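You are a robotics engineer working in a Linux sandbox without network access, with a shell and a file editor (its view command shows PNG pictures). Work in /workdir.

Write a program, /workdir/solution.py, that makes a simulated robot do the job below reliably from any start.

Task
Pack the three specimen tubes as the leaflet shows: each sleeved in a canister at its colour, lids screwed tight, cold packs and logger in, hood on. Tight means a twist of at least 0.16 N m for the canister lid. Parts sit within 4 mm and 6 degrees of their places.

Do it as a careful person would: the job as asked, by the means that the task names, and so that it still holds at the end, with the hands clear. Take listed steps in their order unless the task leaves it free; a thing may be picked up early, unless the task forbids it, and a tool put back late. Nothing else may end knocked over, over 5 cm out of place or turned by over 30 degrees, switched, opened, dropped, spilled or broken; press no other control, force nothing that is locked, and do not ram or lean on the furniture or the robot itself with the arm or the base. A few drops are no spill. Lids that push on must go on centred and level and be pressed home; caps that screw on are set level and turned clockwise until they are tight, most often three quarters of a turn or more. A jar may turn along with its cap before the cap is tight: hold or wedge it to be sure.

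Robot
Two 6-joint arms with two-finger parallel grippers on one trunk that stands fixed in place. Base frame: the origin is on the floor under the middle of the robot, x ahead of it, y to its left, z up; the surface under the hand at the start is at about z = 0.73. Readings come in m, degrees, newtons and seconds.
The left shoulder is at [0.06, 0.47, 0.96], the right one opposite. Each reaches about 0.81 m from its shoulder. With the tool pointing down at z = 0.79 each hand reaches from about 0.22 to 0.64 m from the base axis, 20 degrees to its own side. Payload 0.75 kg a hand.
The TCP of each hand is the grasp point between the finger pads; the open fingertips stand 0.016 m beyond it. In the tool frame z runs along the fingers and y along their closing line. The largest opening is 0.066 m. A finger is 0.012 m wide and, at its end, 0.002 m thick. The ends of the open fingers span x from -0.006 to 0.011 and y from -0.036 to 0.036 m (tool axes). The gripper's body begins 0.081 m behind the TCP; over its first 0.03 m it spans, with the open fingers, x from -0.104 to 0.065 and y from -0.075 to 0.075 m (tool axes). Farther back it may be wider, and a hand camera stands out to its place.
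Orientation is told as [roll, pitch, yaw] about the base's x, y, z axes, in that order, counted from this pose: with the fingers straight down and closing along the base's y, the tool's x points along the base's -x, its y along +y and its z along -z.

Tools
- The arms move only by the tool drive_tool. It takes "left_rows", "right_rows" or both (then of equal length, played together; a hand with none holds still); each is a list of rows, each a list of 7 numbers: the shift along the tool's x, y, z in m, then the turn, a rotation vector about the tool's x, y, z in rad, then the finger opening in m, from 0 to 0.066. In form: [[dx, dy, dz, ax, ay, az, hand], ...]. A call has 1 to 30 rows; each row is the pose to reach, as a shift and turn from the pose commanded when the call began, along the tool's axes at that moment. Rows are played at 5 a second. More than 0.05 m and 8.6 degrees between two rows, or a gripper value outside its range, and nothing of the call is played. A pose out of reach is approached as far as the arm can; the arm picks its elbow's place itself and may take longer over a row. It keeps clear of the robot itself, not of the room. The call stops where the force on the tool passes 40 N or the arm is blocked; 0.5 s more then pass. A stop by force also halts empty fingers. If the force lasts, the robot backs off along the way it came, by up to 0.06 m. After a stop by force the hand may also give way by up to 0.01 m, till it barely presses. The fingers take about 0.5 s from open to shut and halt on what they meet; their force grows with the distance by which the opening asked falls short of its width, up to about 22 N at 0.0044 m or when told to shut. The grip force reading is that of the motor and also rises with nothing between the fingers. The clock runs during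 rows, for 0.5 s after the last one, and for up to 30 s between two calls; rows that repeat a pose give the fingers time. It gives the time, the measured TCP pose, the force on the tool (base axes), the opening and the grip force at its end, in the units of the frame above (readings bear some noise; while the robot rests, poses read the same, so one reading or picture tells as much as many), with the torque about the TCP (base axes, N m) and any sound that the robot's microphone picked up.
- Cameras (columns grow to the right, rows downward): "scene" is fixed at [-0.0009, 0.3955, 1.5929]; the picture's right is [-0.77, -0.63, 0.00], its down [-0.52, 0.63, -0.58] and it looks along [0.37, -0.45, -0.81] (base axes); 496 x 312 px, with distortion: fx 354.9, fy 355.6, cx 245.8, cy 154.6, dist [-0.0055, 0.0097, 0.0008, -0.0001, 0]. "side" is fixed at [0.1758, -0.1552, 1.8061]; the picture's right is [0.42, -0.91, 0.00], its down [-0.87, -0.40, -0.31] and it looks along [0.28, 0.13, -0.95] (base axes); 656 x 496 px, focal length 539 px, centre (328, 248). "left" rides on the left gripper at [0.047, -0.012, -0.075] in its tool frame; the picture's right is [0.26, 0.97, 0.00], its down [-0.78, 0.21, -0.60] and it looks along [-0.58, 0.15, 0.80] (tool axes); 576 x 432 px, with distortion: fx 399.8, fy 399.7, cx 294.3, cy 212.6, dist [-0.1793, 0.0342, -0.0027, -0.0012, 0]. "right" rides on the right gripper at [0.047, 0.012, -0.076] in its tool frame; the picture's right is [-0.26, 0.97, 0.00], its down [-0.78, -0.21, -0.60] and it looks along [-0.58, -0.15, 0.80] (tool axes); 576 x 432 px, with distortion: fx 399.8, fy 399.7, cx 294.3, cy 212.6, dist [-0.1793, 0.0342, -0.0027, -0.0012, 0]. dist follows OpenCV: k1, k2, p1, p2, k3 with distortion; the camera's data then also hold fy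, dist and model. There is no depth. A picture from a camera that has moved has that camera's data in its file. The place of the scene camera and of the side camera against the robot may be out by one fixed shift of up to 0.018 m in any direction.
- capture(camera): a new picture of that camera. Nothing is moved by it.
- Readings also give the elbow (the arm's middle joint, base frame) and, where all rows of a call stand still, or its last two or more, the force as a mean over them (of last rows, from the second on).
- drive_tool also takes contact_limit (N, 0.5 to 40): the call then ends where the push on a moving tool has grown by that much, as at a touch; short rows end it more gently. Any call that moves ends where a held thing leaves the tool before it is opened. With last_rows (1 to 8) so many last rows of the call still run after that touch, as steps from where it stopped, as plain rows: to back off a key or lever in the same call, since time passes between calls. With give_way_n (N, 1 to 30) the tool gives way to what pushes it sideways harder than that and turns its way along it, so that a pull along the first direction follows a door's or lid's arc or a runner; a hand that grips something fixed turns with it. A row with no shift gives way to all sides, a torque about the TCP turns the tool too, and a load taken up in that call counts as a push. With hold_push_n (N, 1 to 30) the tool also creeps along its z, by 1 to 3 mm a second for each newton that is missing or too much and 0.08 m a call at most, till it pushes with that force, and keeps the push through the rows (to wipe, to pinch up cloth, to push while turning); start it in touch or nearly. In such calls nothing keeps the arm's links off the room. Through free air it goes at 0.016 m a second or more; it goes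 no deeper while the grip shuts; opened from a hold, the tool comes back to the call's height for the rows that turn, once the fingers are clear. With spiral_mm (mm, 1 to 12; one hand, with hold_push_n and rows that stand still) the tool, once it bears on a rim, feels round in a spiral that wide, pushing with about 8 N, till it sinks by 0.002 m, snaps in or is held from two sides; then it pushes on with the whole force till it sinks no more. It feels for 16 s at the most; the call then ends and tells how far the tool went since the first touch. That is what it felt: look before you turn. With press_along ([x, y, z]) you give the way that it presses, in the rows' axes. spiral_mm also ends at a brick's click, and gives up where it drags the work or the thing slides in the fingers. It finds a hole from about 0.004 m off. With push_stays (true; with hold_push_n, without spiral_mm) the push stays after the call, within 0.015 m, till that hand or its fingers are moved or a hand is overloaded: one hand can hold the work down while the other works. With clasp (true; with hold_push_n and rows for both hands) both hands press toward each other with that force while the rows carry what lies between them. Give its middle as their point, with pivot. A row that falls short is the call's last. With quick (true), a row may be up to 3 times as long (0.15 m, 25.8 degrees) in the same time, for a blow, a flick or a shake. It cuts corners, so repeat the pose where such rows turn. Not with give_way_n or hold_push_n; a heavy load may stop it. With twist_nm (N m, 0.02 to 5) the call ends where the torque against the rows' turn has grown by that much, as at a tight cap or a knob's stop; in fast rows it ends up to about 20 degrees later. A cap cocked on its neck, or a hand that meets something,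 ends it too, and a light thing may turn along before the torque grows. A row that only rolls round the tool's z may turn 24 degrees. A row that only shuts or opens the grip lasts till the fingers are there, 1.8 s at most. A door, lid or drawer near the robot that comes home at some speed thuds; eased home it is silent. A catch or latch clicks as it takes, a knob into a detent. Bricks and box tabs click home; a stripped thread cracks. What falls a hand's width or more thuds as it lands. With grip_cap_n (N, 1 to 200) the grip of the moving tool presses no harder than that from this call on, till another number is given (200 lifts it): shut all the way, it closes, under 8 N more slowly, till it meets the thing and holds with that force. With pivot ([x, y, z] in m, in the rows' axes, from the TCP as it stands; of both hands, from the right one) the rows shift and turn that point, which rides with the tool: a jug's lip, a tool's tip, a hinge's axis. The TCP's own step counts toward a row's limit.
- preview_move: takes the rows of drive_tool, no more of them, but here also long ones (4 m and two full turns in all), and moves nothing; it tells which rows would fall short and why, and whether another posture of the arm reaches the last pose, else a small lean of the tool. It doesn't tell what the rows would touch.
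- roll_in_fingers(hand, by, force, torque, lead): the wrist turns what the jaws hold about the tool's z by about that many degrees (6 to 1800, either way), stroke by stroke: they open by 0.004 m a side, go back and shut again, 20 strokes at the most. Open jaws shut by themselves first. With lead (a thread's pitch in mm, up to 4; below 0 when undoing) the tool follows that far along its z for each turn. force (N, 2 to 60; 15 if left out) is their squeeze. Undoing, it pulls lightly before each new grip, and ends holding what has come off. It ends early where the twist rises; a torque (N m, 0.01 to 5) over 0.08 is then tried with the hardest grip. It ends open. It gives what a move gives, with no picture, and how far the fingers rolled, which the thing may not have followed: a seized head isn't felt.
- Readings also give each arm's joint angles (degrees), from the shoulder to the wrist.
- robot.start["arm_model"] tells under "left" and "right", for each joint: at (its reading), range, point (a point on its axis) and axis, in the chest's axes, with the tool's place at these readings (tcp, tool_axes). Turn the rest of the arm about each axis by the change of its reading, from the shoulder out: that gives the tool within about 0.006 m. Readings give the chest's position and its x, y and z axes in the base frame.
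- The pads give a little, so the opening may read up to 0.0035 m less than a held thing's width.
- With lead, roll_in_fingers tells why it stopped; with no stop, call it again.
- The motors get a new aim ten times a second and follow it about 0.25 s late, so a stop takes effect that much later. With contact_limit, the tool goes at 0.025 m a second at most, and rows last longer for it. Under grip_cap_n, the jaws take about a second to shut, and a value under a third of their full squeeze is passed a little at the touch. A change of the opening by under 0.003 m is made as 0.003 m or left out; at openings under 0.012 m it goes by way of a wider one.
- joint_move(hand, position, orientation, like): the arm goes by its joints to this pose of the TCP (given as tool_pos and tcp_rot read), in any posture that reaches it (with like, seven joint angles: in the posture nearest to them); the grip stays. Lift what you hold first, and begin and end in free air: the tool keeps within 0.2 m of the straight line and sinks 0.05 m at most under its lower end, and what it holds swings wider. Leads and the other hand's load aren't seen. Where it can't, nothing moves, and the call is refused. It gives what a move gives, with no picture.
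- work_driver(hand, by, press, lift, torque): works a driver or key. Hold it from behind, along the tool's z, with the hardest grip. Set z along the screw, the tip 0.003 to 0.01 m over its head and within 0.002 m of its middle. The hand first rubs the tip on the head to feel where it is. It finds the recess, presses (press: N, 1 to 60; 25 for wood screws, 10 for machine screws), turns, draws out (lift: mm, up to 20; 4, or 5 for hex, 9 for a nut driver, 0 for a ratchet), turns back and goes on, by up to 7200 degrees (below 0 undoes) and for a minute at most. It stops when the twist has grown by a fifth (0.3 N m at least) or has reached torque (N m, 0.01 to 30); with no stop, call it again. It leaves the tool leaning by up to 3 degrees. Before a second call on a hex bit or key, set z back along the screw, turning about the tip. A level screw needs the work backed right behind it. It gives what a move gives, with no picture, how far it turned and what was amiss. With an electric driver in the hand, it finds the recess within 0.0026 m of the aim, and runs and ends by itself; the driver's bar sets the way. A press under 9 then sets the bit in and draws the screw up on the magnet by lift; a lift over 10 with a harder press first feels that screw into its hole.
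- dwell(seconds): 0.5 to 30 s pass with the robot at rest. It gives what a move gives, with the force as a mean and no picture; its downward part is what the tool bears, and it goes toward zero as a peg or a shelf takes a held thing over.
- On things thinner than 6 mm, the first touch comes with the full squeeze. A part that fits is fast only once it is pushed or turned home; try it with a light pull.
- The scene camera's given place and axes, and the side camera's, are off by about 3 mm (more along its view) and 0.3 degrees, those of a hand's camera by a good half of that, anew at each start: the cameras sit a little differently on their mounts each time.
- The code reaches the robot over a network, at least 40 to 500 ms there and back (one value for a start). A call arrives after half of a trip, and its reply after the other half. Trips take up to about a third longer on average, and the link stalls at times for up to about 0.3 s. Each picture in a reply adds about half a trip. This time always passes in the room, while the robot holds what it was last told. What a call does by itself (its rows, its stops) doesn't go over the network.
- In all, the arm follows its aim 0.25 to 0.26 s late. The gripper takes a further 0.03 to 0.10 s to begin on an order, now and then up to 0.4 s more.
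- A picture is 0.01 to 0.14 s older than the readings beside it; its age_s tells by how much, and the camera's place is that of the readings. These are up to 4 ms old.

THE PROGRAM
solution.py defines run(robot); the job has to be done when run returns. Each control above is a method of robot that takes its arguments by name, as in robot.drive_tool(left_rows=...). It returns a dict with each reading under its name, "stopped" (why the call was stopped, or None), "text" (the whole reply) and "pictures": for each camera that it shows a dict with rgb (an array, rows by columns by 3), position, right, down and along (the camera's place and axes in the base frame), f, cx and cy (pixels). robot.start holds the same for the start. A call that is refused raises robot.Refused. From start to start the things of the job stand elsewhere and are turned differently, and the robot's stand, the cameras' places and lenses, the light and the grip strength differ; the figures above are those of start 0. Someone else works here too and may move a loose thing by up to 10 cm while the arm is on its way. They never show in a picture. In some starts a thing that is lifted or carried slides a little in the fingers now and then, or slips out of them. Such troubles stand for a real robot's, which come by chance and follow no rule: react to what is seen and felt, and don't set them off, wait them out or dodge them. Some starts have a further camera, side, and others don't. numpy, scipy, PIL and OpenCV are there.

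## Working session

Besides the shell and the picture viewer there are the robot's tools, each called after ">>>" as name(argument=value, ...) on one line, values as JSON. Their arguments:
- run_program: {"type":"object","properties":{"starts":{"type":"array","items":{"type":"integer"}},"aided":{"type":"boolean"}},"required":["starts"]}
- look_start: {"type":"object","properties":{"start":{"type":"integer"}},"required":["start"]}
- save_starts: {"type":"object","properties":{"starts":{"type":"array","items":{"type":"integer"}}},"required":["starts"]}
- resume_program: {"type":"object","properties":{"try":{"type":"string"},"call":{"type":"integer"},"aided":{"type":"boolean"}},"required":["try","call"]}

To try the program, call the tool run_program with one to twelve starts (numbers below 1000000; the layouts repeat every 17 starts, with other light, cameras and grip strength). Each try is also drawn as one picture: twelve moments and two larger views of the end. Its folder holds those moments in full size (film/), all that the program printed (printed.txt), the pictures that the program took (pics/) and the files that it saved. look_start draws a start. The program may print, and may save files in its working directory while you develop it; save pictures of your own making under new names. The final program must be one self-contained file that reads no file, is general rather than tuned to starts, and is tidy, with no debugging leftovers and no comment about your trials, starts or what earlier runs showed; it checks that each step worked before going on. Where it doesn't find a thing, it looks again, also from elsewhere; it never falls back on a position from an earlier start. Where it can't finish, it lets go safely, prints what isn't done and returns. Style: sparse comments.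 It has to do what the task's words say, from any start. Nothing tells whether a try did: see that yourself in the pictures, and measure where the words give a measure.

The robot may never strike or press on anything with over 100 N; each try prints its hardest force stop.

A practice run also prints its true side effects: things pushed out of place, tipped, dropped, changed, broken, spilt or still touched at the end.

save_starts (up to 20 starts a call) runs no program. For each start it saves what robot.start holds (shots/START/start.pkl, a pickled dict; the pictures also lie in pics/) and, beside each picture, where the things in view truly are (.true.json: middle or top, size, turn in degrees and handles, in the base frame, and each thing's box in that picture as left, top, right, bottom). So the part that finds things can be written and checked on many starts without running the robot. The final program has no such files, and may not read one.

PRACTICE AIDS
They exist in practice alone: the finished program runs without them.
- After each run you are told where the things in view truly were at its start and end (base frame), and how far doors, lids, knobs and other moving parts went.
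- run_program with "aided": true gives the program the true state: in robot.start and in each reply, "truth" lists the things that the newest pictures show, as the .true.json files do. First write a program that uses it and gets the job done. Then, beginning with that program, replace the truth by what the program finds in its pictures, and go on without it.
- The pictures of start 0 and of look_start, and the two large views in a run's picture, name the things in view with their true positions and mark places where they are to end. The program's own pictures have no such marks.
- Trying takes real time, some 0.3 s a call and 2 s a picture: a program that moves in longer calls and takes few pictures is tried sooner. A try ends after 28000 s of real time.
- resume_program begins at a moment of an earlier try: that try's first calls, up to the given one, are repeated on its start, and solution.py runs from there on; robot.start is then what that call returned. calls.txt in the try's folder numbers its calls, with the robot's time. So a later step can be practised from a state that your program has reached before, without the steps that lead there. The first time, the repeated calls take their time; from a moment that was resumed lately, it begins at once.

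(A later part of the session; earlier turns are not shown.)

```bash
cd /workdir && cat src/c_model.py src/d_arm.py
```

```text
# ---------------------------------------------------------------- the bench, its parts and the gripper

MAT_TOP, RACK_FLOOR, TRAY_FLOOR, LEDGE, TRAY_TOP = 8, 12, 25, 44, 59
MAT_X, MAT_Y = (-195, 138.6), (-426, 430)
TABLE_FRONT, TABLE_LEFT = -255, 500
POCKETS = [(0, 78), (0, 0), (0, -78)]
SLOTS = [(57, 63), (57, -63), (-57, 63), (-57, -63)]
LOGGER_SLOT, LABEL_X = (-57, 0), -35
TUBE_HOLES = [(105, 210), (105, 290), (105, 370)]
RACK_SLOTS = [(x, y) for x in (-153, -97) for y in (-227, -343)]
STAND = (-155, -60)
COLOURS = {'red': (240, 35, 40), 'yellow': (250, 220, 55), 'green': (22, 190, 65)}
WHITE, SLATE, GREY = (235, 228, 222), (40, 45, 62), (130, 128, 130)


def tray_shape(labels):
    holes = []
    for lx, ly, (x, y) in ([(47.1, 47.1, p) for p in POCKETS] + [(19.5, 84.4, p) for p in SLOTS]
                           + [(17.3, 27.4, LOGGER_SLOT)]):
        holes += [Solid(rect(lx, ly, x, y), TRAY_FLOOR, TRAY_TOP - 1.99, (125, 122, 125), (35, 38, 48), edges='lb'),
                  Solid(rect(lx, ly, x, y), TRAY_TOP - 2, TRAY_TOP + 0.01, WHITE, GREY, rect(lx + 4, ly + 4, x, y), '')]
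    return Shape([Solid(rect(186, 260.2), MAT_TOP, LEDGE, WHITE, (55, 65, 75), edges='lw'),
                  Solid(rect(152.2, 226.5), LEDGE - 0.1, TRAY_TOP - 2, WHITE, (60, 62, 70), edges='lb'),
                  Solid(rect(152.2, 226.5), TRAY_TOP - 2, TRAY_TOP, WHITE, GREY, rect(148.2, 222.5), '')]
                 + [Solid(rect(11.3, 33.4, LABEL_X, y), TRAY_TOP - 1, TRAY_TOP + 0.1, COLOURS[name], edges='l')
                    for name, (_, y) in zip(labels, POCKETS)], holes)


def slab(xs, ys, z0, z1, top, wall=None, edges='l'):
    return Shape([Solid(rect(np.ptp(xs), np.ptp(ys), np.mean(xs), np.mean(ys)), z0, z1, top, wall, edges=edges)])


def rack(lx, ly, x, y, top):
    return Body(Shape([Solid(rect(lx, ly, x, y), MAT_TOP, top, SLATE, (18, 20, 28))]), slop=0.8 * MM)


MAT = Body(slab(MAT_X, MAT_Y, 0, MAT_TOP, (110, 150, 130), (110, 150, 130)), slop=2 * MM)
TABLE = Body(slab((TABLE_FRONT, 700), (-1500, TABLE_LEFT), -30, 0, (190, 182, 182)), slop=4 * MM)
RACKS = [rack(33.5, 199, 105.4, 290.5, 36.7), rack(92, 220, -125, -285.3, 22.8), rack(35.5, 47.4, *STAND, 23.2)]
LEAFLET = Body(slab((0, 40), (-300, 300), 0, 340, WHITE), pose((0.15, 0, 0), ry(22 * DEG)))


class Kind:
    """A sort of part: its shape, its turns about z that look alike, the axes that may point up and its grips."""

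    def __init__(self, name, shape, turns, ups, grips, mass, stands=False):
        self.name, self.shape, self.mass, self.stands = name, shape, mass, stands
        self.detour = 2.5
        self.round = turns > 4
        self.turns = pose(R=rz(np.arange(turns) * 2 * math.pi / turns))
        self.ups, self.half = ups, shape.hi[2]
        self.grips, self.widths, self.costs = map(np.array, zip(*grips))
        fine = clearance(apply(self.grips, PALM), 0.0, [Body(shape)]) > 3 * MM
        self.grips, self.widths, self.costs = self.grips[fine], self.widths[fine], self.costs[fine]
        rings = [(s.low, s.high) for s in shape.solids]
        self.skin = np.vstack([(a + t * (b - a))[::4 if len(a) > 16 else 1] for a, b in rings for t in (0, 0.5, 1)])
        if not self.round:
            self.skin = np.vstack([self.skin] + [box_points(s.middle - s.half, s.middle + s.half, 0.03)
                                                 for s in shape.solids[:1]])

    def height(self, T):
        """How far the origin lies above the lowest point."""
        return -(self.shape.corners @ T[2, :3]).min()


def box_points(lo, hi, step):
    pts = grid(*(np.linspace(a, b, int((b - a) / step) + 2) for a, b in zip(lo, hi)))
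    return pts[(np.isclose(pts, lo) | np.isclose(pts, hi)).any(1)]


def grips(frame, width, points, leans=range(-105, 106, 7), shorts=(0, 5, 9), cost=0.0):
    """Tool poses that close along the y of frame on points (x, y, z, cost), leaning off its z."""
    return [(pose(vec(*p[:3]) * MM, frame @ ry(lean * DEG) @ DOWN) @ pose(vec(-2, 0, -4 - short) * MM),
             width * MM, cost + p[3] + 0.02 * short ** 2) for p in points for lean in leans for short in shorts]


def on_axis(*heights):
    return [(0, 0, z, cost) for z, cost in heights]


FINGER_Z = vec(16, 12, 7, 1, -6, -14, -22, -31, -40, -50, -60, -70)
FINGER = np.vstack([np.c_[np.interp(FINGER_Z, (-60, 16), x), np.interp(FINGER_Z, (-70, 16), y), FINGER_Z]
                    for x in ((-35, -6), (-5, 2.5), (25, 11)) for y in ((0, 0), (42, 3))]) * MM
BLOCKS = [((-38, -75, -115), (20, 75, -70)), ((-104, -22, -125), (-38, 22, -75)), ((20, -28, -105), (63, 28, -70))]
PALM = np.vstack([box_points(vec(*lo) * MM, vec(*hi) * MM, 0.024) for lo, hi in BLOCKS])
PALM = PALM[PALM[:, 2] > -0.106]


def finger_points(opening):
    half = FINGER + (0, opening / 2, 0)
    return np.vstack([half, half * (1, -1, 1)])


@functools.lru_cache(100)
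def gripper_shape(opening, grow=0.0):
    """Fingers in slices, and the blocks behind them."""
    def cut(z, side):
        x = [np.interp(z, (-60, 16), ends) for ends in ((-35 - grow, -6 - grow), (25 + grow, 11 + grow))]
        y = np.interp(z, (-70, 16), (42, 3))
        return rect(x[1] - x[0], y + 2 * grow, np.mean(x), side * (opening / MM + y) / 2)
    levels = (-70, 16 + grow) if grow else (-70, -50, -34, -20, -8, 4, 16)
    fingers = [Solid(cut(a, side), a, b, SLATE, high=cut(b, side))
               for a, b in zip(levels, levels[1:]) for side in (1, -1)]
    blocks = [slab((lo[0], hi[0]), (lo[1], hi[1]), lo[2], hi[2], SLATE).solids[0] for lo, hi in BLOCKS]
    return Shape(fingers + blocks + [Solid(rect(70, 70), -230, -110, SLATE)])


IVORY, FOAM, ORANGE, BLUE = (225, 215, 200), (165, 168, 185), (250, 120, 50), (45, 140, 245)
CANISTER = Kind(
    'canister',
    Shape([Solid(rect(46, 46, cut=3.4), -33, 18.6, IVORY, (120, 125, 115)),
           Solid(circle(44), 18, 33, IVORY, (150, 150, 140), edges='lw')],
          [Solid(circle(37.1), -30, 33.1, (100, 100, 100), (55, 57, 62), edges='l')]),
    4, (EZ, EY, -EZ), grips(EYE, 46, on_axis((16, 0.3), (11, 0), (0, 0), (-12, 0.2))), 0.04, True)
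SLEEVE = Kind(
    'sleeve',
    Shape([Solid(circle(35.3), -36, 38, FOAM, (65, 75, 90), edges='lw'),
           Solid(circle(32), -38, -36, FOAM, (65, 75, 90), circle(35.3), 'b')],
          [Solid(circle(18), -35, 38.1, (15, 15, 22), (15, 15, 22), edges='l')]),
    24, (EZ, EY, -EZ), grips(EYE, 35.3, on_axis((33, 0.6), (28, 0.2), (20, 0), (5, 0), (-12, 0.2))), 0.01, True)
TUBES = {name: Kind(
    name + ' tube',
    Shape([Solid(circle(16.5), -44, 30, (170, 170, 175), (150, 152, 160), edges='w'),
           Solid(circle(17.1), 29, 44, colour, vec(*colour) * 0.6)]),
    24, (EZ, EY), grips(EYE, 17, on_axis((38, 0.2), (33, 0), (20, 0), (0, 0), (-20, 0.2))), 0.015)
    for name, colour in COLOURS.items()}
LID = Kind(
    'lid',
    Shape([Solid(circle(51.7), -25, 25, ORANGE, (160, 55, 15))],
          [Solid(circle(45), -25.1, 22, (110, 40, 12), (70, 22, 8), edges='b')]),
    24, (EZ, EY, -EZ), grips(EYE, 52, on_axis((17, 0.3), (10, 0), (0, 0), (-10, 0.2))), 0.03, True)
PACK = Kind(
    'cold pack',
    Shape([Solid(rect(83, 18, cut=3.3), -30, 30, BLUE, (8, 50, 130), edges='blw'),
           Solid(rect(83, 18, cut=3.3), 30, 33, BLUE, (30, 120, 230), rect(77, 12, cut=1.6), 'l'),
           Solid(rect(77, 12, cut=1.6), -33, -30, BLUE, (8, 50, 130), rect(83, 18, cut=3.3), 'b'),
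           Solid(rect(56, 18.1), 14, 24, (130, 185, 245), (35, 70, 140), edges='')]),
    2, (EZ, EY, EX, -EZ),
    grips(EYE, 18, [(x, 0, z, (x / 30) ** 2 + c) for x in (0, -15, 15, -28, 28) for z, c in ((24, 0.3), (16, 0))],
          range(-91, 92, 7), (0, 6))
    + grips(rx(90 * DEG), 66, [(x, 0, 0, 0) for x in (0, -14, 14)], (-14, 0, 14), (5, 7), 1.0)
    + grips(rx(-90 * DEG), 66, [(x, 0, 0, 0) for x in (0, -14, 14)], (-14, 0, 14), (5, 7), 1.0), 0.08)
LOGGER = Kind(
    'logger',
    Shape([Solid(rect(26, 16, cut=1.5), -34, 32.5, (52, 54, 68), (14, 15, 22)),
           Solid(rect(26, 16, cut=1.5), 32.5, 34, (52, 54, 68), (5, 5, 8), rect(23, 13, cut=0.7), 'l'),
           Solid(rect(18, 0.2, 0, -8), 14, 27, (150, 175, 160), (65, 85, 85), edges='')]),
    1, (EZ, EY, -EY, EX, -EX),
    [grip for k in range(4) for grip in grips(rz(k * 90 * DEG), 26 if k % 2 else 16,
                                              on_axis((29, 0.4), (24, 0.1), (10, 0), (-10, 0.2)))], 0.03)
HOOD = Kind(
    'hood',
    Shape([Solid(rect(260, 186, cut=2), -63, 36.1, (245, 240, 235), (65, 75, 85)),
           Solid(rect(80, 16, cut=2), 36, 63, (35, 85, 240), (5, 20, 110))]),
    1, (EZ,),
    [grip for k in (0, 2) for grip in grips(rz(k * 90 * DEG), 16, [(x, 0, 54, (x / 10) ** 2) for x in (0, -8, 8)],
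                                            range(-63, 64, 3), (0, 3))], 0.25)


HOMES = {PACK: RACK_SLOTS, LOGGER: [STAND], **{kind: TUBE_HOLES for kind in TUBES.values()}}
ACROSS = rz(-90 * DEG)


class Part(Body):
    def __init__(self, kind, T):
        super().__init__(kind.shape, T, 0.35 * MM)
        self.kind = kind
        self.holder = None
        self.placed = False

    @property
    def at(self):
        return self.T[:3, 3]


# ---------------------------------------------------------------- one arm: its calibration and its motion

FULL_OPEN = 0.066
SAG = vec(0, 0.145, 0.13, 0.6, 0.3, 0.3) * DEG
FRICTION = vec(0.16, 0.25, 0.3, 0.2, 0.25, 0.27) * DEG
FRICTION_PER_NM = vec(0, 0.075, 0.06, 0, 0.05, 0) * DEG
MODEL_DOUBT = np.r_[[0.015] * 3, vec(0.5, 0.5, 1.5, 1, 0.7, 0.7, 3, 2.5, 2.5) * DEG, [0.002] * 3, [0.2 * DEG] * 3]
LINK_RADII = np.r_[[0.05] * 4, [0.045] * 7, 0.04, 0.04]


def covariance(shift, turn):
    """From spreads in mm and degrees, each one number or three."""
    return np.diag(np.r_[np.ones(3) * shift * MM, np.ones(3) * turn * DEG] ** 2)


VIEW_NOISE = covariance(0.35, 0.08)


def eased(n):
    t = np.arange(1, n + 1) / n
    return t * t * (3 - 2 * t)


class Arm:
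    """Joint angles q are as read; the true tool pose is base * fk(q + bias), learnt from the hand camera."""

    def __init__(self, robot, name, world):
        self.robot, self.name = robot, name
        self.side = 1 if name == 'left' else -1
        self.shoulder = pose((0.06, 0.47 * self.side, 0.96))
        self.opening, self.part, self.hold = FULL_OPEN, None, None
        self.read(robot.start)
        self.command = self.reading
        self.read_mount = inv(self.reading) @ Picture(robot.start['pictures'][name]).read
        self.given_base = inv(world) @ self.shoulder
        self.base, self.bias, self.mount = self.given_base, np.zeros(6), self.read_mount
        self.doubt, self.views = np.diag(MODEL_DOUBT ** 2), []
        self.home = ik(pose((0.2, -0.04 * self.side, 0.12), leaning(0, 0)))
        self.other = None

    def read(self, reply):
        a, flip = np.asarray(reply[self.name + '_joint angles']), -self.side
        self.q = vec(flip * a[0], a[1], a[3] - 90, flip * a[4], a[5], flip * a[6]) * DEG
        self.width = reply[self.name + '_width']
        self.force = np.asarray(reply[self.name + '_wrist_force'])
        self.moment = np.asarray(reply[self.name + '_moment'])
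        self.reading = pose(reply[self.name + '_tool_pos'], from_rpy(reply[self.name + '_tcp_rot']))
        self.sharpen(self.reading, 0.04)

    def sharpen(self, reading, turn):
        """Takes the rounding out of the joint angles with the help of a tool pose."""
        T, points, axes = chain(self.q)
        J, W = twists(axes, points, T[:3, 3]), np.linalg.inv(covariance(0.05, turn))
        miss = gap(inv(self.shoulder) @ reading, T)
        self.q = self.q + np.linalg.solve(J.T @ W @ J + np.eye(6) / (0.04 * DEG) ** 2, J.T @ W @ miss)
        if self.part:
            self.part.T = self.tool() @ self.hold

    def tool(self, q=None):
        return self.base @ fk((self.q if q is None else q) + self.bias)

    def solve(self, T):
        """Joint angles for tool poses; nan where there are none."""
        q = ik(inv(self.base) @ T) - self.bias
        return np.where(((q > Q_LOW) & (q < Q_HIGH)).all(-1, keepdims=True), q, np.nan)

    def camera(self, q):
        """The camera's pose and how it changes with the calibration."""
        T, points, axes = chain(q + self.bias)
        T = self.base @ T @ self.mount
        at, R = T[:3, 3], T[:3, :3]
        return T, np.hstack([np.eye(6)[:, :3], twists(EYE, self.base[:3, 3], at),
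                             twists(axes @ self.base[:3, :3].T, apply(self.base, points), at), np.kron(np.eye(2), R)])

    def learn(self, q, T, information, slope):
        """Adds a view whose edges put the camera near T, and fits the calibration to all views."""
        damp = np.linalg.inv(np.eye(6) + information @ VIEW_NOISE)
        A, b = damp @ information, damp @ slope
        self.views.append((q, T, A, b, np.linalg.pinv(A + 1e-3 * np.eye(6))))
        for rounds in range(4 if len(self.views) < 10 else 1):
            hessian = np.diag(MODEL_DOUBT ** -2)
            gradient = -hessian @ np.r_[gap(self.base, self.given_base), self.bias,
                                        gap(inv(self.read_mount) @ self.mount, pose())]
            for k, (q, T, A, b, spread) in enumerate(self.views):
                expected, H = self.camera(q)
                pull = b - A @ gap(expected, T)
                fresh = rounds == 0 and k == len(self.views) - 1
                weight = 1 if fresh else 1 / (1 + pull @ spread @ pull / 40)
                hessian, gradient = hessian + weight * H.T @ A @ H, gradient + weight * H.T @ pull
            self.doubt = np.linalg.inv(hessian)
            step = self.doubt @ gradient
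            self.base, self.bias = nudged(self.base, step[:6]), self.bias + step[6:12]
            self.mount = self.mount @ pose(step[12:15], rot(step[15:]))

    def links(self, q):
        """Centres of spheres of LINK_RADII along the arm."""
        T, points, _ = chain(q + self.bias)
        elbow, wrist = points[..., 2:3, :], points[..., 3:4, :]
        t = np.linspace(0, 1, 7)[:, None]
        return apply(self.base, np.concatenate([elbow * vec(0.3, 0.5, 0.7, 0.85)[:, None], elbow + t * (wrist - elbow),
                                                wrist + vec(0.035, 0.07)[:, None] * T[..., None, :3, 2]], -2))

    def spheres(self, q, opening, hold=None, kind=None):
        """Points and radii that stand for the arm, its gripper and what it holds."""
        pts = [finger_points(opening), PALM] + ([apply(hold, kind.skin)] if kind else [])
        radii = np.concatenate([np.full(len(p), r) for p, r in zip(pts, (0, 5 * MM, 0))] + [LINK_RADII])
        return np.concatenate([apply(self.tool(q), np.vstack(pts)), self.links(q)], -2), radii

    def bodies(self, q=None, opening=None, grow=0.0):
        """The gripper and the links as bodies."""
        q = self.q if q is None else q
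        links = self.links(q)
        found = [Body(gripper_shape(round(self.width if opening is None else opening, 3), grow), self.tool(q))]
        for a, b in ((self.base[:3, 3], links[4]), (links[4], links[10])):
            link = Shape([Solid(rect(90, 90), -45, norm(b - a) / MM + 45, SLATE)])
            found.append(Body(link, pose(a, levelled(pose(), unit(b - a))[:3, :3].T)))
        return found

    def aims(self, q, ways):
        """The joint commands that bring soft, sticking joints to q, as they move the given ways."""
        torques = weight_torques(q, self.part.kind.mass if self.part else 0.0)
        return q - SAG * torques + ways * (FRICTION + FRICTION_PER_NM * np.abs(torques))

    def call(self, control, **options):
        reply = getattr(self.robot, control)(**options)
        self.read(reply)
        self.other.read(reply)
        return reply

    def send(self, commands, **options):
        """Plays commanded poses (base frame); returns why they were cut short, or None."""
        while len(commands):
            local = inv(self.command) @ commands[:30]
            rows = np.c_[local[:, :3, 3], rotvec(local[:, :3, :3]), np.full(len(local), self.opening)]
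            rows = rows[:1 + np.argmax(np.r_[norm(rows[1:, 3:6]) > 2.8, True])]
            stopped = self.call('drive_tool', **{self.name + '_rows': rows.tolist()}, **options)['stopped']
            if stopped:
                self.command = self.shoulder @ fk(self.aims(self.q, 0))
                return stopped
            self.command, commands = commands[len(rows) - 1], commands[len(rows):]
        return None

    def play(self, path, **options):
        """Follows joint angles, one set to a row, and comes to rest with no strain against the friction."""
        ways = np.tanh(np.diff(np.vstack([self.q, path]), axis=0) / (0.015 * DEG))
        ways[-1] = np.tanh((path[-1] - np.vstack([self.q, path])[max(len(path) - 3, 0)]) / (0.03 * DEG))
        aims = self.aims(path, ways)
        aims = np.vstack([aims, aims[-1], self.aims(path[-1], 0)])
        commands = self.shoulder @ fk(aims)
        filled = [self.command]
        for command in commands:
            d = gap(command, filled[-1])
            n = int(max(norm(d[:3]) / 0.049, norm(d[3:]) / (8.4 * DEG))) + 1
            filled += [nudged(filled[-1], d * k / n) for k in range(1, n)] + [command]
        return self.send(np.array(filled[1:]), **options)

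    def jump(self, q):
        """Goes by the joints, after which the commanded pose is known again."""
        command = self.shoulder @ fk(self.aims(q, 0))
        self.call('joint_move', hand=self.name, position=command[:3, 3].tolist(),
                  orientation=to_rpy(command[:3, :3]).tolist())
        self.command = command

    def set_fingers(self, opening, squeeze=200):
        self.opening = float(np.clip(opening, 0, FULL_OPEN))
        return self.send(np.array([self.command] * (2 if opening else 4)), grip_cap_n=squeeze)

    def swing(self, a, b, step=0.036):
        """Rows along a straight line in joint space."""
        T = fk(a + np.linspace(0, 1, 7)[:, None] * (b - a))
        length = max(norm(np.diff(T[:, :3, 3], axis=0)).max() * 6, 0.25 * np.abs(b - a).max(),
                     0.32 * 6 * norm(rotvec(T[1:, :3, :3] @ T[:-1, :3, :3].swapaxes(1, 2))).max())
        return a + eased(int(1.4 * length / step) + 2)[:, None] * (b - a)

    def line(self, A, B, step=0.012):
        """Rows along a straight line of the tool; they hold nan where it is out of reach."""
        d = gap(B, A)
        n = int(1.4 * max(norm(d[:3]), 0.32 * norm(d[3:])) / step) + 2
        return self.solve(np.array([nudged(A, d * t) for t in eased(n)]))

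    def glide(self, T, step=0.012, **options):
        path = self.line(self.tool(), T, step)
        if np.isnan(path[-1]).any():
            raise Setback(f'out of the {self.name} arm\'s reach')
        return self.play(path[~np.isnan(path).any(1)], **options)

    def miss(self, T, point):
        """How far a point that rides with the tool is from where the tool pose T would have it."""
        return apply(T, point) - apply(self.tool(), point)

    def settle(self, T, point=vec(0, 0, 0), tolerance=0.5 * MM, rounds=4):
        """Trims the joints, in free air, until a point that rides with the tool is where T has it."""
        goal, extra = self.solve(T), np.zeros(6)
        if np.isnan(goal).any():
            raise Setback(f'out of the {self.name} arm\'s reach')
        for _ in range(rounds):
            miss, before = self.miss(T, point), self.q
            note('settle', self.name, (miss / MM).round(1), ((goal - before) / DEG).round(2))  #dev
            if norm(miss * (1, 1, 0.3)) < tolerance and norm(gap(T, self.tool())[3:]) < 0.6 * DEG:
                break
            ways = np.sign(goal - before) * (np.abs(goal - before) > vec(0.025, 0.08, 0.08, 0.06, 0.06, 0.15) * DEG)
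            pushed = self.aims(np.where(ways, goal, before), ways) + ways * extra
            self.send(self.shoulder @ fk(np.array([pushed, pushed, self.aims(np.where(ways, goal, before), 0)])))
            extra += np.abs(ways) * 0.7 * (goal - self.q) * ways
        return norm(self.miss(T, point)[:2])
```

```bash
cd /workdir && cat src/e_see.py src/z_dev.py
```

```text
# ---------------------------------------------------------------- seeing

TABLE_HEIGHT = 0.73
ZONE = np.array([[-0.275, -0.56], [0.15, 0.52]])
LEVELS = vec(0, MAT_TOP, RACK_FLOOR, TRAY_FLOOR, TRAY_TOP) * MM
LOOSE = covariance((3, 3, 3), (6, 6, 6))
SLID = covariance((2.5, 2.5, 0.2), (0.3, 0.3, 5))


def overhead(pic, xs, ys, z):
    """Pixels and tones of a level plane."""
    uv = pic.project(grid(xs, ys, [z])).reshape(len(xs), len(ys), 2)
    return uv, tone(pic.sample(uv)).astype(np.float32)


def find_bench(pic):
    """The world's pose in the base frame, from the green mat and the tray's holes, and how well they match."""
    cell = 0.004
    xs, ys = np.arange(-0.1, 1.05, cell), np.arange(-0.9, 0.9, cell)
    uv, shade = overhead(pic, xs, ys, TABLE_HEIGHT + MAT_TOP * MM)
    green = np.clip((shade[..., 2] / 2 - 0.75 * shade[..., 1] - 0.05) / 0.06, 0, 1) * pic.within(uv)
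    light = np.maximum(overhead(pic, xs, ys, TABLE_HEIGHT + TRAY_TOP * MM)[1][..., 0], 4.4)
    cells = grid(np.arange(-75, 76), np.arange(-125, 126), [0]) * cell
    best = (-1, None)
    for yaw in np.arange(-20, 20.1, 1) * DEG:
        local = cells @ rz(yaw)
        beyond = MAT.shape.solids[0].distance(local + MAT_TOP * MM * EZ)
        tray = (np.abs(local[:, :2]) < (0.074, 0.111)).all(1)
        mat = np.where(tray, -1.0, np.where(beyond < 1e-6, 1.0, -2.0 * (beyond < 0.05)))
        face = np.min([hole.distance(local[tray] + 0.05 * EZ) for hole in tray_shape(COLOURS).holes], 0) > 0.001
        holes = np.zeros(len(cells))
        holes[tray] = face - face.mean()
        mat, holes = (t.reshape(151, 251).astype(np.float32) for t in (mat, holes))
        score = (cv2.matchTemplate(green.astype(np.float32), mat, cv2.TM_CCORR) / np.sum(mat > 0)
                 + cv2.matchTemplate(light, holes, cv2.TM_CCORR) / np.sum(holes ** 2) / 2)
        i, j = np.unravel_index(score.argmax(), score.shape)
        if score[i, j] > best[0]:
            best = (score[i, j], pose((xs[i + 75], ys[j + 125], TABLE_HEIGHT), rz(yaw)))
    return best[1], best[0]


def likeness(seen, expected):
    chroma = 0.16 + 0.3 * norm(expected[..., 1:])
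    d = seen - expected
    return np.exp(-0.5 * ((d[..., 0] / 0.6) ** 2 + (norm(d[..., 1:]) / chroma) ** 2))


def resting(kind, up):
    T = levelled(pose(), up if up[2] > -1 else unit(up + 1e-9 * EY))
    return shifted(T, kind.height(T) * EZ)


def ground(xy):
    """Height of what a part would lie on."""
    x, y = xy[..., 0] / MM, xy[..., 1] / MM
    mat = (x > MAT_X[0]) & (x < MAT_X[1]) & (y > MAT_Y[0]) & (y < MAT_Y[1])
    return np.where((np.abs(x) < 76) & (np.abs(y) < 113), TRAY_TOP, mat * MAT_TOP) * MM


class Sight:
    """What is known of the bench, and the ways to learn more from pictures."""

    def __init__(self):
        self.tray = Body(tray_shape(COLOURS), slop=0.25 * MM)
        self.fixtures = [self.tray, MAT, TABLE] + RACKS
        self.parts = []
        self.stencils = {}

    def bodies(self, pic, *extra):
        return self.fixtures + self.parts + pic.screens + [b for b in extra if b not in self.parts]

    def look(self, arm):
        """A picture from the hand's camera, placed by the fixtures that it shows."""
        pic = Picture(arm.robot.capture(camera=arm.name)['pictures'][arm.name])
        arm.sharpen(pic.read @ inv(arm.read_mount), 0.01)
        self.place_camera(pic, arm)
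        return pic

    def place_camera(self, pic, arm):
        pic.q = arm.q
        expected, H = arm.camera(arm.q)
        doubt = H @ arm.doubt @ H.T + VIEW_NOISE
        prior = np.linalg.inv(doubt)
        others = arm.other.bodies(grow=4.0)
        own = gripper_shape(round(arm.width, 3), 2.5)

        def put(T):
            pic.T, pic.screens = T, others + [Body(own, T @ inv(arm.mount))]

        put(expected)
        spread = pic.f[0] * (np.trace(doubt[3:, 3:]) + np.trace(doubt[:3, :3]) / 0.09) ** 0.5
        wide = spread > 10
        fits = []
        for T in self.sweep(pic, min(2 * spread, 72)) if wide else [expected]:
            put(T)
            stages = [covariance(5, 0.7), covariance(2.5, 0.3), covariance(1, 0.1)] if wide else [doubt]
            for stage in stages:
                outline = Outline(pic, self.bodies(pic), self.fixtures, 7.0)
                if len(outline) < 25:
                    break
                d, A, support = align([(outline, -outline.rates(pic, pic.T[:3, 3]), pic)], prior,
                                      gap(pic.T, expected), stage)
                put(nudged(pic.T, d))
            else:
                fits.append((support.mean(), support.sum(), pic.T, A))
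        pic.support, count, T, A = max(fits, key=lambda fit: fit[0], default=(0, 0, expected, None))
        pic.sure = pic.support > 0.4 and count > (60 if wide else 15)
        put(T if pic.sure else expected)
        if pic.sure:
            arm.learn(arm.q, T, A, prior @ gap(T, expected))

    def sweep(self, pic, reach):
        """The likeliest camera poses, by sliding and rolling the fixtures' outline over the picture."""
        outline = Outline(pic, self.bodies(pic), self.fixtures, 10.0)
        if len(outline) < 25:
            return []
        shade = tone(cv2.GaussianBlur(pic.rgb.astype(np.float32), (0, 0), 2)).astype(np.float32)
        slopes = [cv2.Sobel(shade, -1, 1, 0), cv2.Sobel(shade, -1, 0, 1)]
        shifts = grid(*[np.arange(-reach, reach + 1, 3)] * 2)
        found = []
        for roll in np.arange(-4, 4.1) * min(reach / 30, 2) * DEG:
            T = pic.T @ pose(R=rz(roll))
            uv = pic.project(outline.pts, T)[:, None] + shifts
            rise = sum(np.einsum('nkc,nc->nk', pic.sample(uv, slope), unit(outline.step) * outline.normal[:, k:k + 1])
                       for k, slope in enumerate(slopes))
            score = (np.tanh(1.5 * rise) * pic.within(uv)).sum(0)
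            du, dv = shifts[score.argmax()] / pic.f
            found.append((score.max(), T @ pose(R=ry(-du) @ rx(dv))))
        return [T for _, T in sorted(found, key=lambda f: -f[0])[:3]]

    def fit(self, part, pics, doubt, rounds=2):
        """Moves a part to where its edges show; returns how well they do on all sides of it."""
        start, prior = part.T, np.linalg.inv(doubt)
        for k in range(rounds):
            outlines = [(Outline(pic, self.bodies(pic, part), [part], 4.0), pic) for pic in pics]
            terms = [(o, o.rates(pic, part.at), pic) for o, pic in outlines if len(o) > 5]
            part.seen = sum(len(term[0]) for term in terms)
            if part.seen < 12:
                return 0.0
            d, A, support = align(terms, prior, gap(part.T, start), doubt * 0.3 ** k)
            part.T, part.doubt = nudged(part.T, d), np.linalg.inv(A + prior)
        support = support * np.concatenate([np.ones(len(o)) if pic.mask is None else
                                            pic.sample(o.uv[None], pic.mask)[0] / 100 for o, _, pic in terms])
        outward = unit(np.vstack([J[:, :3] * np.sign(np.sum(J[:, :3] * (o.pts - part.at), 1))[:, None]
                                  for o, J, _ in terms])) @ part.T[:3, :3]
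        sides = np.maximum(np.c_[outward, -outward], 0) ** 4
        shares = (support @ sides + support.mean()) / (sides.sum(0) + 1)
        return float(np.exp(np.log(shares + 1e-3).mean()))

    def colour_match(self, part, pics):
        """How well the pixels that a part should cover have its colours."""
        found = []
        for pic in pics:
            uv = pic.project(apply(part.T, part.shape.corners))
            lo, hi = np.maximum(uv.min(0), 2), np.minimum(uv.max(0), (pic.w - 3, pic.h - 3))
            if (hi - lo).min() > 4 and uv.min() > -900:
                uv = grid(*(np.linspace(a, b, 22) for a, b in zip(lo, hi)))
                bodies = self.bodies(pic, part)
                _, colour, who = trace(bodies, pic.T[:3, 3], pic.rays(uv))
                on = who == bodies.index(part)
                found.append(likeness(tone(pic.sample(uv[None])[0]), tone(colour))[on])
        return np.concatenate(found).mean() if sum(map(len, found)) else 0.0

    def rest(self, part, pics):
        """Sets a part level on the surface under it where the pictures agree with that."""
        up = max(np.vstack([EYE, -EYE]), key=lambda axis: part.T[2, :3] @ axis)
        if part.kind.round and abs(up[2]) < 1:
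            up = unit(part.T[2, :3] * (1, 1, 0))
        T = levelled(part.T, up)
        foot = T[2, 3] - part.kind.height(T)
        under = ground(apply(T, part.kind.skin * 0.8))
        sunk = [z for z in LEVELS[2:4] if any(norm(T[:2, 3] - vec(*p) * MM) < 0.004
                                              for p in (POCKETS + SLOTS + [LOGGER_SLOT] if z > 0.02 else
                                                        TUBE_HOLES + RACK_SLOTS + [STAND]))]
        floor = sunk[0] if sunk and foot < sunk[0] + 0.01 else under.max()
        tilt = between(part.T[2, :3], up)
        if abs(foot - floor) < 4 * MM and tilt < (5 if sunk or np.ptp(under) == 0 else 2.5) * DEG:
            part.T = shifted(T, (floor - foot) * EZ)
            return self.fit(part, pics, SLID)
        propped = np.ptp(under) > 0 or clearance(apply(part.T, part.kind.skin), 0.0, RACKS + [self.tray]
                                                 + [p for p in self.parts if p is not part]) < 4 * MM
        return self.fit(part, pics, LOOSE * 0.3) * (0.9 if propped else 0.6)

    def judge(self, kind, T, pics):
        """A part fitted from a rough pose, and its merit."""
        part = Part(kind, T)
        if self.fit(part, pics, LOOSE, 2) < 0.25:
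            return 0.0, part
        edges = self.rest(part, pics)
        return edges * self.colour_match(part, pics) ** 0.5 * min(1.0, part.seen / 40), part

    def stencil(self, kind, up):
        """Pairs of points across the edges of a resting part as seen from above, their tones and their height."""
        key = (kind.name, tuple(up))
        if key not in self.stencils:
            above = Picture(dict(rgb=np.zeros((400, 400, 3)), f=1200, cx=200, cy=200, position=EZ,
                                 right=EX, down=-EY, along=-EZ))
            part = Part(kind, resting(kind, up))
            outline = Outline(above, [part, Body(MAT.shape, pose(-MAT_TOP * MM * EZ), 0.0)], [part], 3.0)
            outline.keep(norm(outline.pts[:, :2]) < 0.06)
            outline.keep(np.linspace(0, len(outline) - 1, 24).astype(int))
            across = outline.normal[:, None] * (1, -1) * vec(-2.5, 2.5)[:, None] * MM
            self.stencils[key] = (outline.pts[:, None, :2] + across, outline.sides, outline.inner,
                                  np.median(outline.pts[:, 2]))
        return self.stencils[key]

    def unexplained(self, pic):
        """A mask of the picture that is low on known edges and parts, and nil where something is in the way."""
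        bodies = self.bodies(pic)
        uv = grid(np.arange(3, pic.h, 6), np.arange(3, pic.w, 6))[:, ::-1]
        who = trace(bodies, pic.T[:3, 3], pic.rays(uv))[2]
        worth = np.array([0 if b.slop is None else 50 if b in self.parts else 100 for b in bodies] + [100], np.uint8)
        mask = cv2.resize(worth[who].reshape(pic.h // 6, -1), (pic.w, pic.h), interpolation=cv2.INTER_NEAREST)
        for u, v in Outline(pic, bodies, self.fixtures, 4.0).uv:
            cv2.circle(mask, (round(u), round(v)), 3, 50, -1)
        return mask

    def seeds(self, kind, up, pic, box, floor):
        """Scores and rough poses at which a picture may show a part that rests this way up."""
        pts, tones, inner, height = self.stencil(kind, up)
        cell, rim = 0.002, 33
        xs, ys = (np.arange(a - rim * cell, b + rim * cell, cell) for a, b in box.T)
        uv, shade = overhead(pic, xs, ys, floor + height)
        worth, shade = (pic.sample(uv, pic.mask) * pic.within(uv)).ravel() / 100, shade.reshape(-1, 3)
        distinct, which = np.unique(tones.reshape(-1, 3).round(1) * inner.reshape(-1, 1), axis=0, return_inverse=True)
        like = np.array([likeness(shade, t) ** 0.5 if t.any() else np.ones(len(shade)) for t in distinct], np.float32)
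        which = which.reshape(-1, 2)
        cells = grid(np.arange(rim, len(xs) - rim), np.arange(rim, len(ys) - rim)) @ (len(ys), 1)
        cells = cells[pic.within(uv).ravel()[cells]]

        def scores(at, steps, picked):
            total = 0.0
            for (i, j), (a, b) in zip(steps[picked], which[picked]):
                edge = np.minimum(norm(shade[at + i] - shade[at + j]) / 0.35, 1)
                total = total + like[a, at + i] * like[b, at + j] * edge * np.minimum(worth[at + i], worth[at + j])
            return total / len(steps[picked])

        found = []
        for yaw in np.arange(0, 1 if kind.round and up[2] else 90 if kind is CANISTER and up[2] else 180, 7.5) * DEG:
            steps = np.round(pts @ rz(yaw)[:2, :2].T / cell).astype(int) @ (len(ys), 1)
            colour = sum(like[a, cells + i] * like[b, cells + j] * worth[cells + i]
                         for (i, j), (a, b) in zip(steps[::4], which[::4]))
            best = cells[colour > 1.5]
            best = best[np.argsort(-scores(best, steps, slice(1, None, 4)))[:400]]
            score = scores(best, steps, slice(None))
            for k in np.argsort(-score)[:40]:
                xy = vec(xs[best[k] // len(ys)], ys[best[k] % len(ys)])
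                if score[k] > 0.25 and abs(ground(xy) - floor) < 0.01:
                    found.append((score[k], xy, yaw, up))
        return found

    def overlaps(self, part):
        core = apply(part.T, np.vstack([part.kind.skin * 0.6, np.zeros(3)]))
        return clearance(core, 0.0, [p for p in self.parts if p is not part]) < 0

    def adopt(self, judged, count):
        found = []
        for merit, part in sorted(judged, key=lambda j: -j[0]):
            if merit > 0.38 and len(found) < count and not self.overlaps(part):
                self.parts.append(part)
                found.append(part)
        return found

    def hunt(self, kind, count, pics, ups, box=ZONE):
        """Adds up to count parts of a kind that show in the pictures, resting one of these ways up."""
        on_tray = np.clip(box, (-0.08, -0.12), (0.08, 0.12))
        seeds = []
        for pic in pics:
            pic.mask = self.unexplained(pic)
            for up, (area, floor) in itertools.product(ups, ((box, 4 * MM), (on_tray, TRAY_TOP * MM))):
                seeds += self.seeds(kind, up, pic, area, floor)
        tried, judged = [], []
        for score, xy, yaw, up in sorted(seeds, key=lambda seed: -seed[0]):
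            if len(tried) >= 3 * count + 2 * len(ups):
                break
            T = pose(np.r_[xy, ground(xy)], rz(yaw)) @ resting(kind, up)
            if any(u is up and norm(xy - at) < 0.02 for at, u in tried) or self.overlaps(Part(kind, T)):
                continue
            tried.append((xy, up))
            merit, part = self.judge(kind, T, pics)
            if merit > 0.15 and (not up[2] or len(kind.turns) == 1):
                turned_round = self.judge(kind, nudged(part.T, math.pi * np.eye(6)[5]), pics)
                note('  flip', round(merit, 2), round(turned_round[0], 2))  #dev
                merit, part = max((merit, part), turned_round, key=lambda j: j[0])
            judged.append((merit, part))
            note('seed', kind.name, up, round(score, 2), round(merit, 2), show(part.T))  #dev
        for pic in pics:
            pic.mask = None
        return self.adopt(judged, count)

    def hunt_at_home(self, kind, count, pics):
        places = [pose((x * MM, y * MM, RACK_FLOOR * MM + kind.half), ACROSS) for x, y in HOMES.get(kind, [])]
        judged = [self.judge(kind, T, pics) for T in places]
        note('homes', kind.name, [(round(m, 2), round(self.colour_match(p, pics), 2)) for m, p in judged])  #dev
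        return self.adopt([(merit, part) for (merit, part), T in zip(judged, places)
                           if norm(part.at - T[:3, 3]) < 4 * MM and self.cap_colour(part, pics)], count)

    def cap_colour(self, part, pics):
        """Whether a tube's cap has the colour of its kind; true of other parts."""
        return part.kind not in TUBES.values() or part.kind is max(
            TUBES.values(), key=lambda kind: self.colour_match(Part(kind, part.T), pics))
# ---- dev only
import pickle, time, os, sys
np.set_printoptions(precision=2, suppress=True, linewidth=200)
NOTES = []
def note(*a):
    s = ' '.join(str(x) for x in a); NOTES.append(s)
    if os.environ.get('V'): print(s)
def show(T):
    e = Rotation.from_matrix(T[:3, :3])
    return '(%.1f %.1f %.1f | yaw %.1f tilt %.1f)' % (*(T[:3, 3] / MM), math.atan2(T[1, 0], T[0, 0]) / DEG, between(T[:3, 2], EZ) / DEG)
def mmdeg(d): return np.round(np.r_[d[:3] / MM, d[3:] / DEG], 1)
def overlay(sight, pic, chosen=None, s=1.5):
    im = cv2.resize(pic.rgb[..., ::-1].copy(), None, fx=s, fy=s, interpolation=cv2.INTER_CUBIC)
    B = sight.bodies(pic, *(chosen or []))
    for ch, col in ((sight.fixtures, (255, 255, 0)), (chosen or sight.parts, (255, 0, 255))):
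        if ch:
            for u in Outline(pic, B, ch, 4.0).uv: cv2.circle(im, tuple(np.round(((u + 0.5) * s - 0.5) * 8).astype(int).tolist()), 6, col, -1, cv2.LINE_AA, 3)
    return im
```

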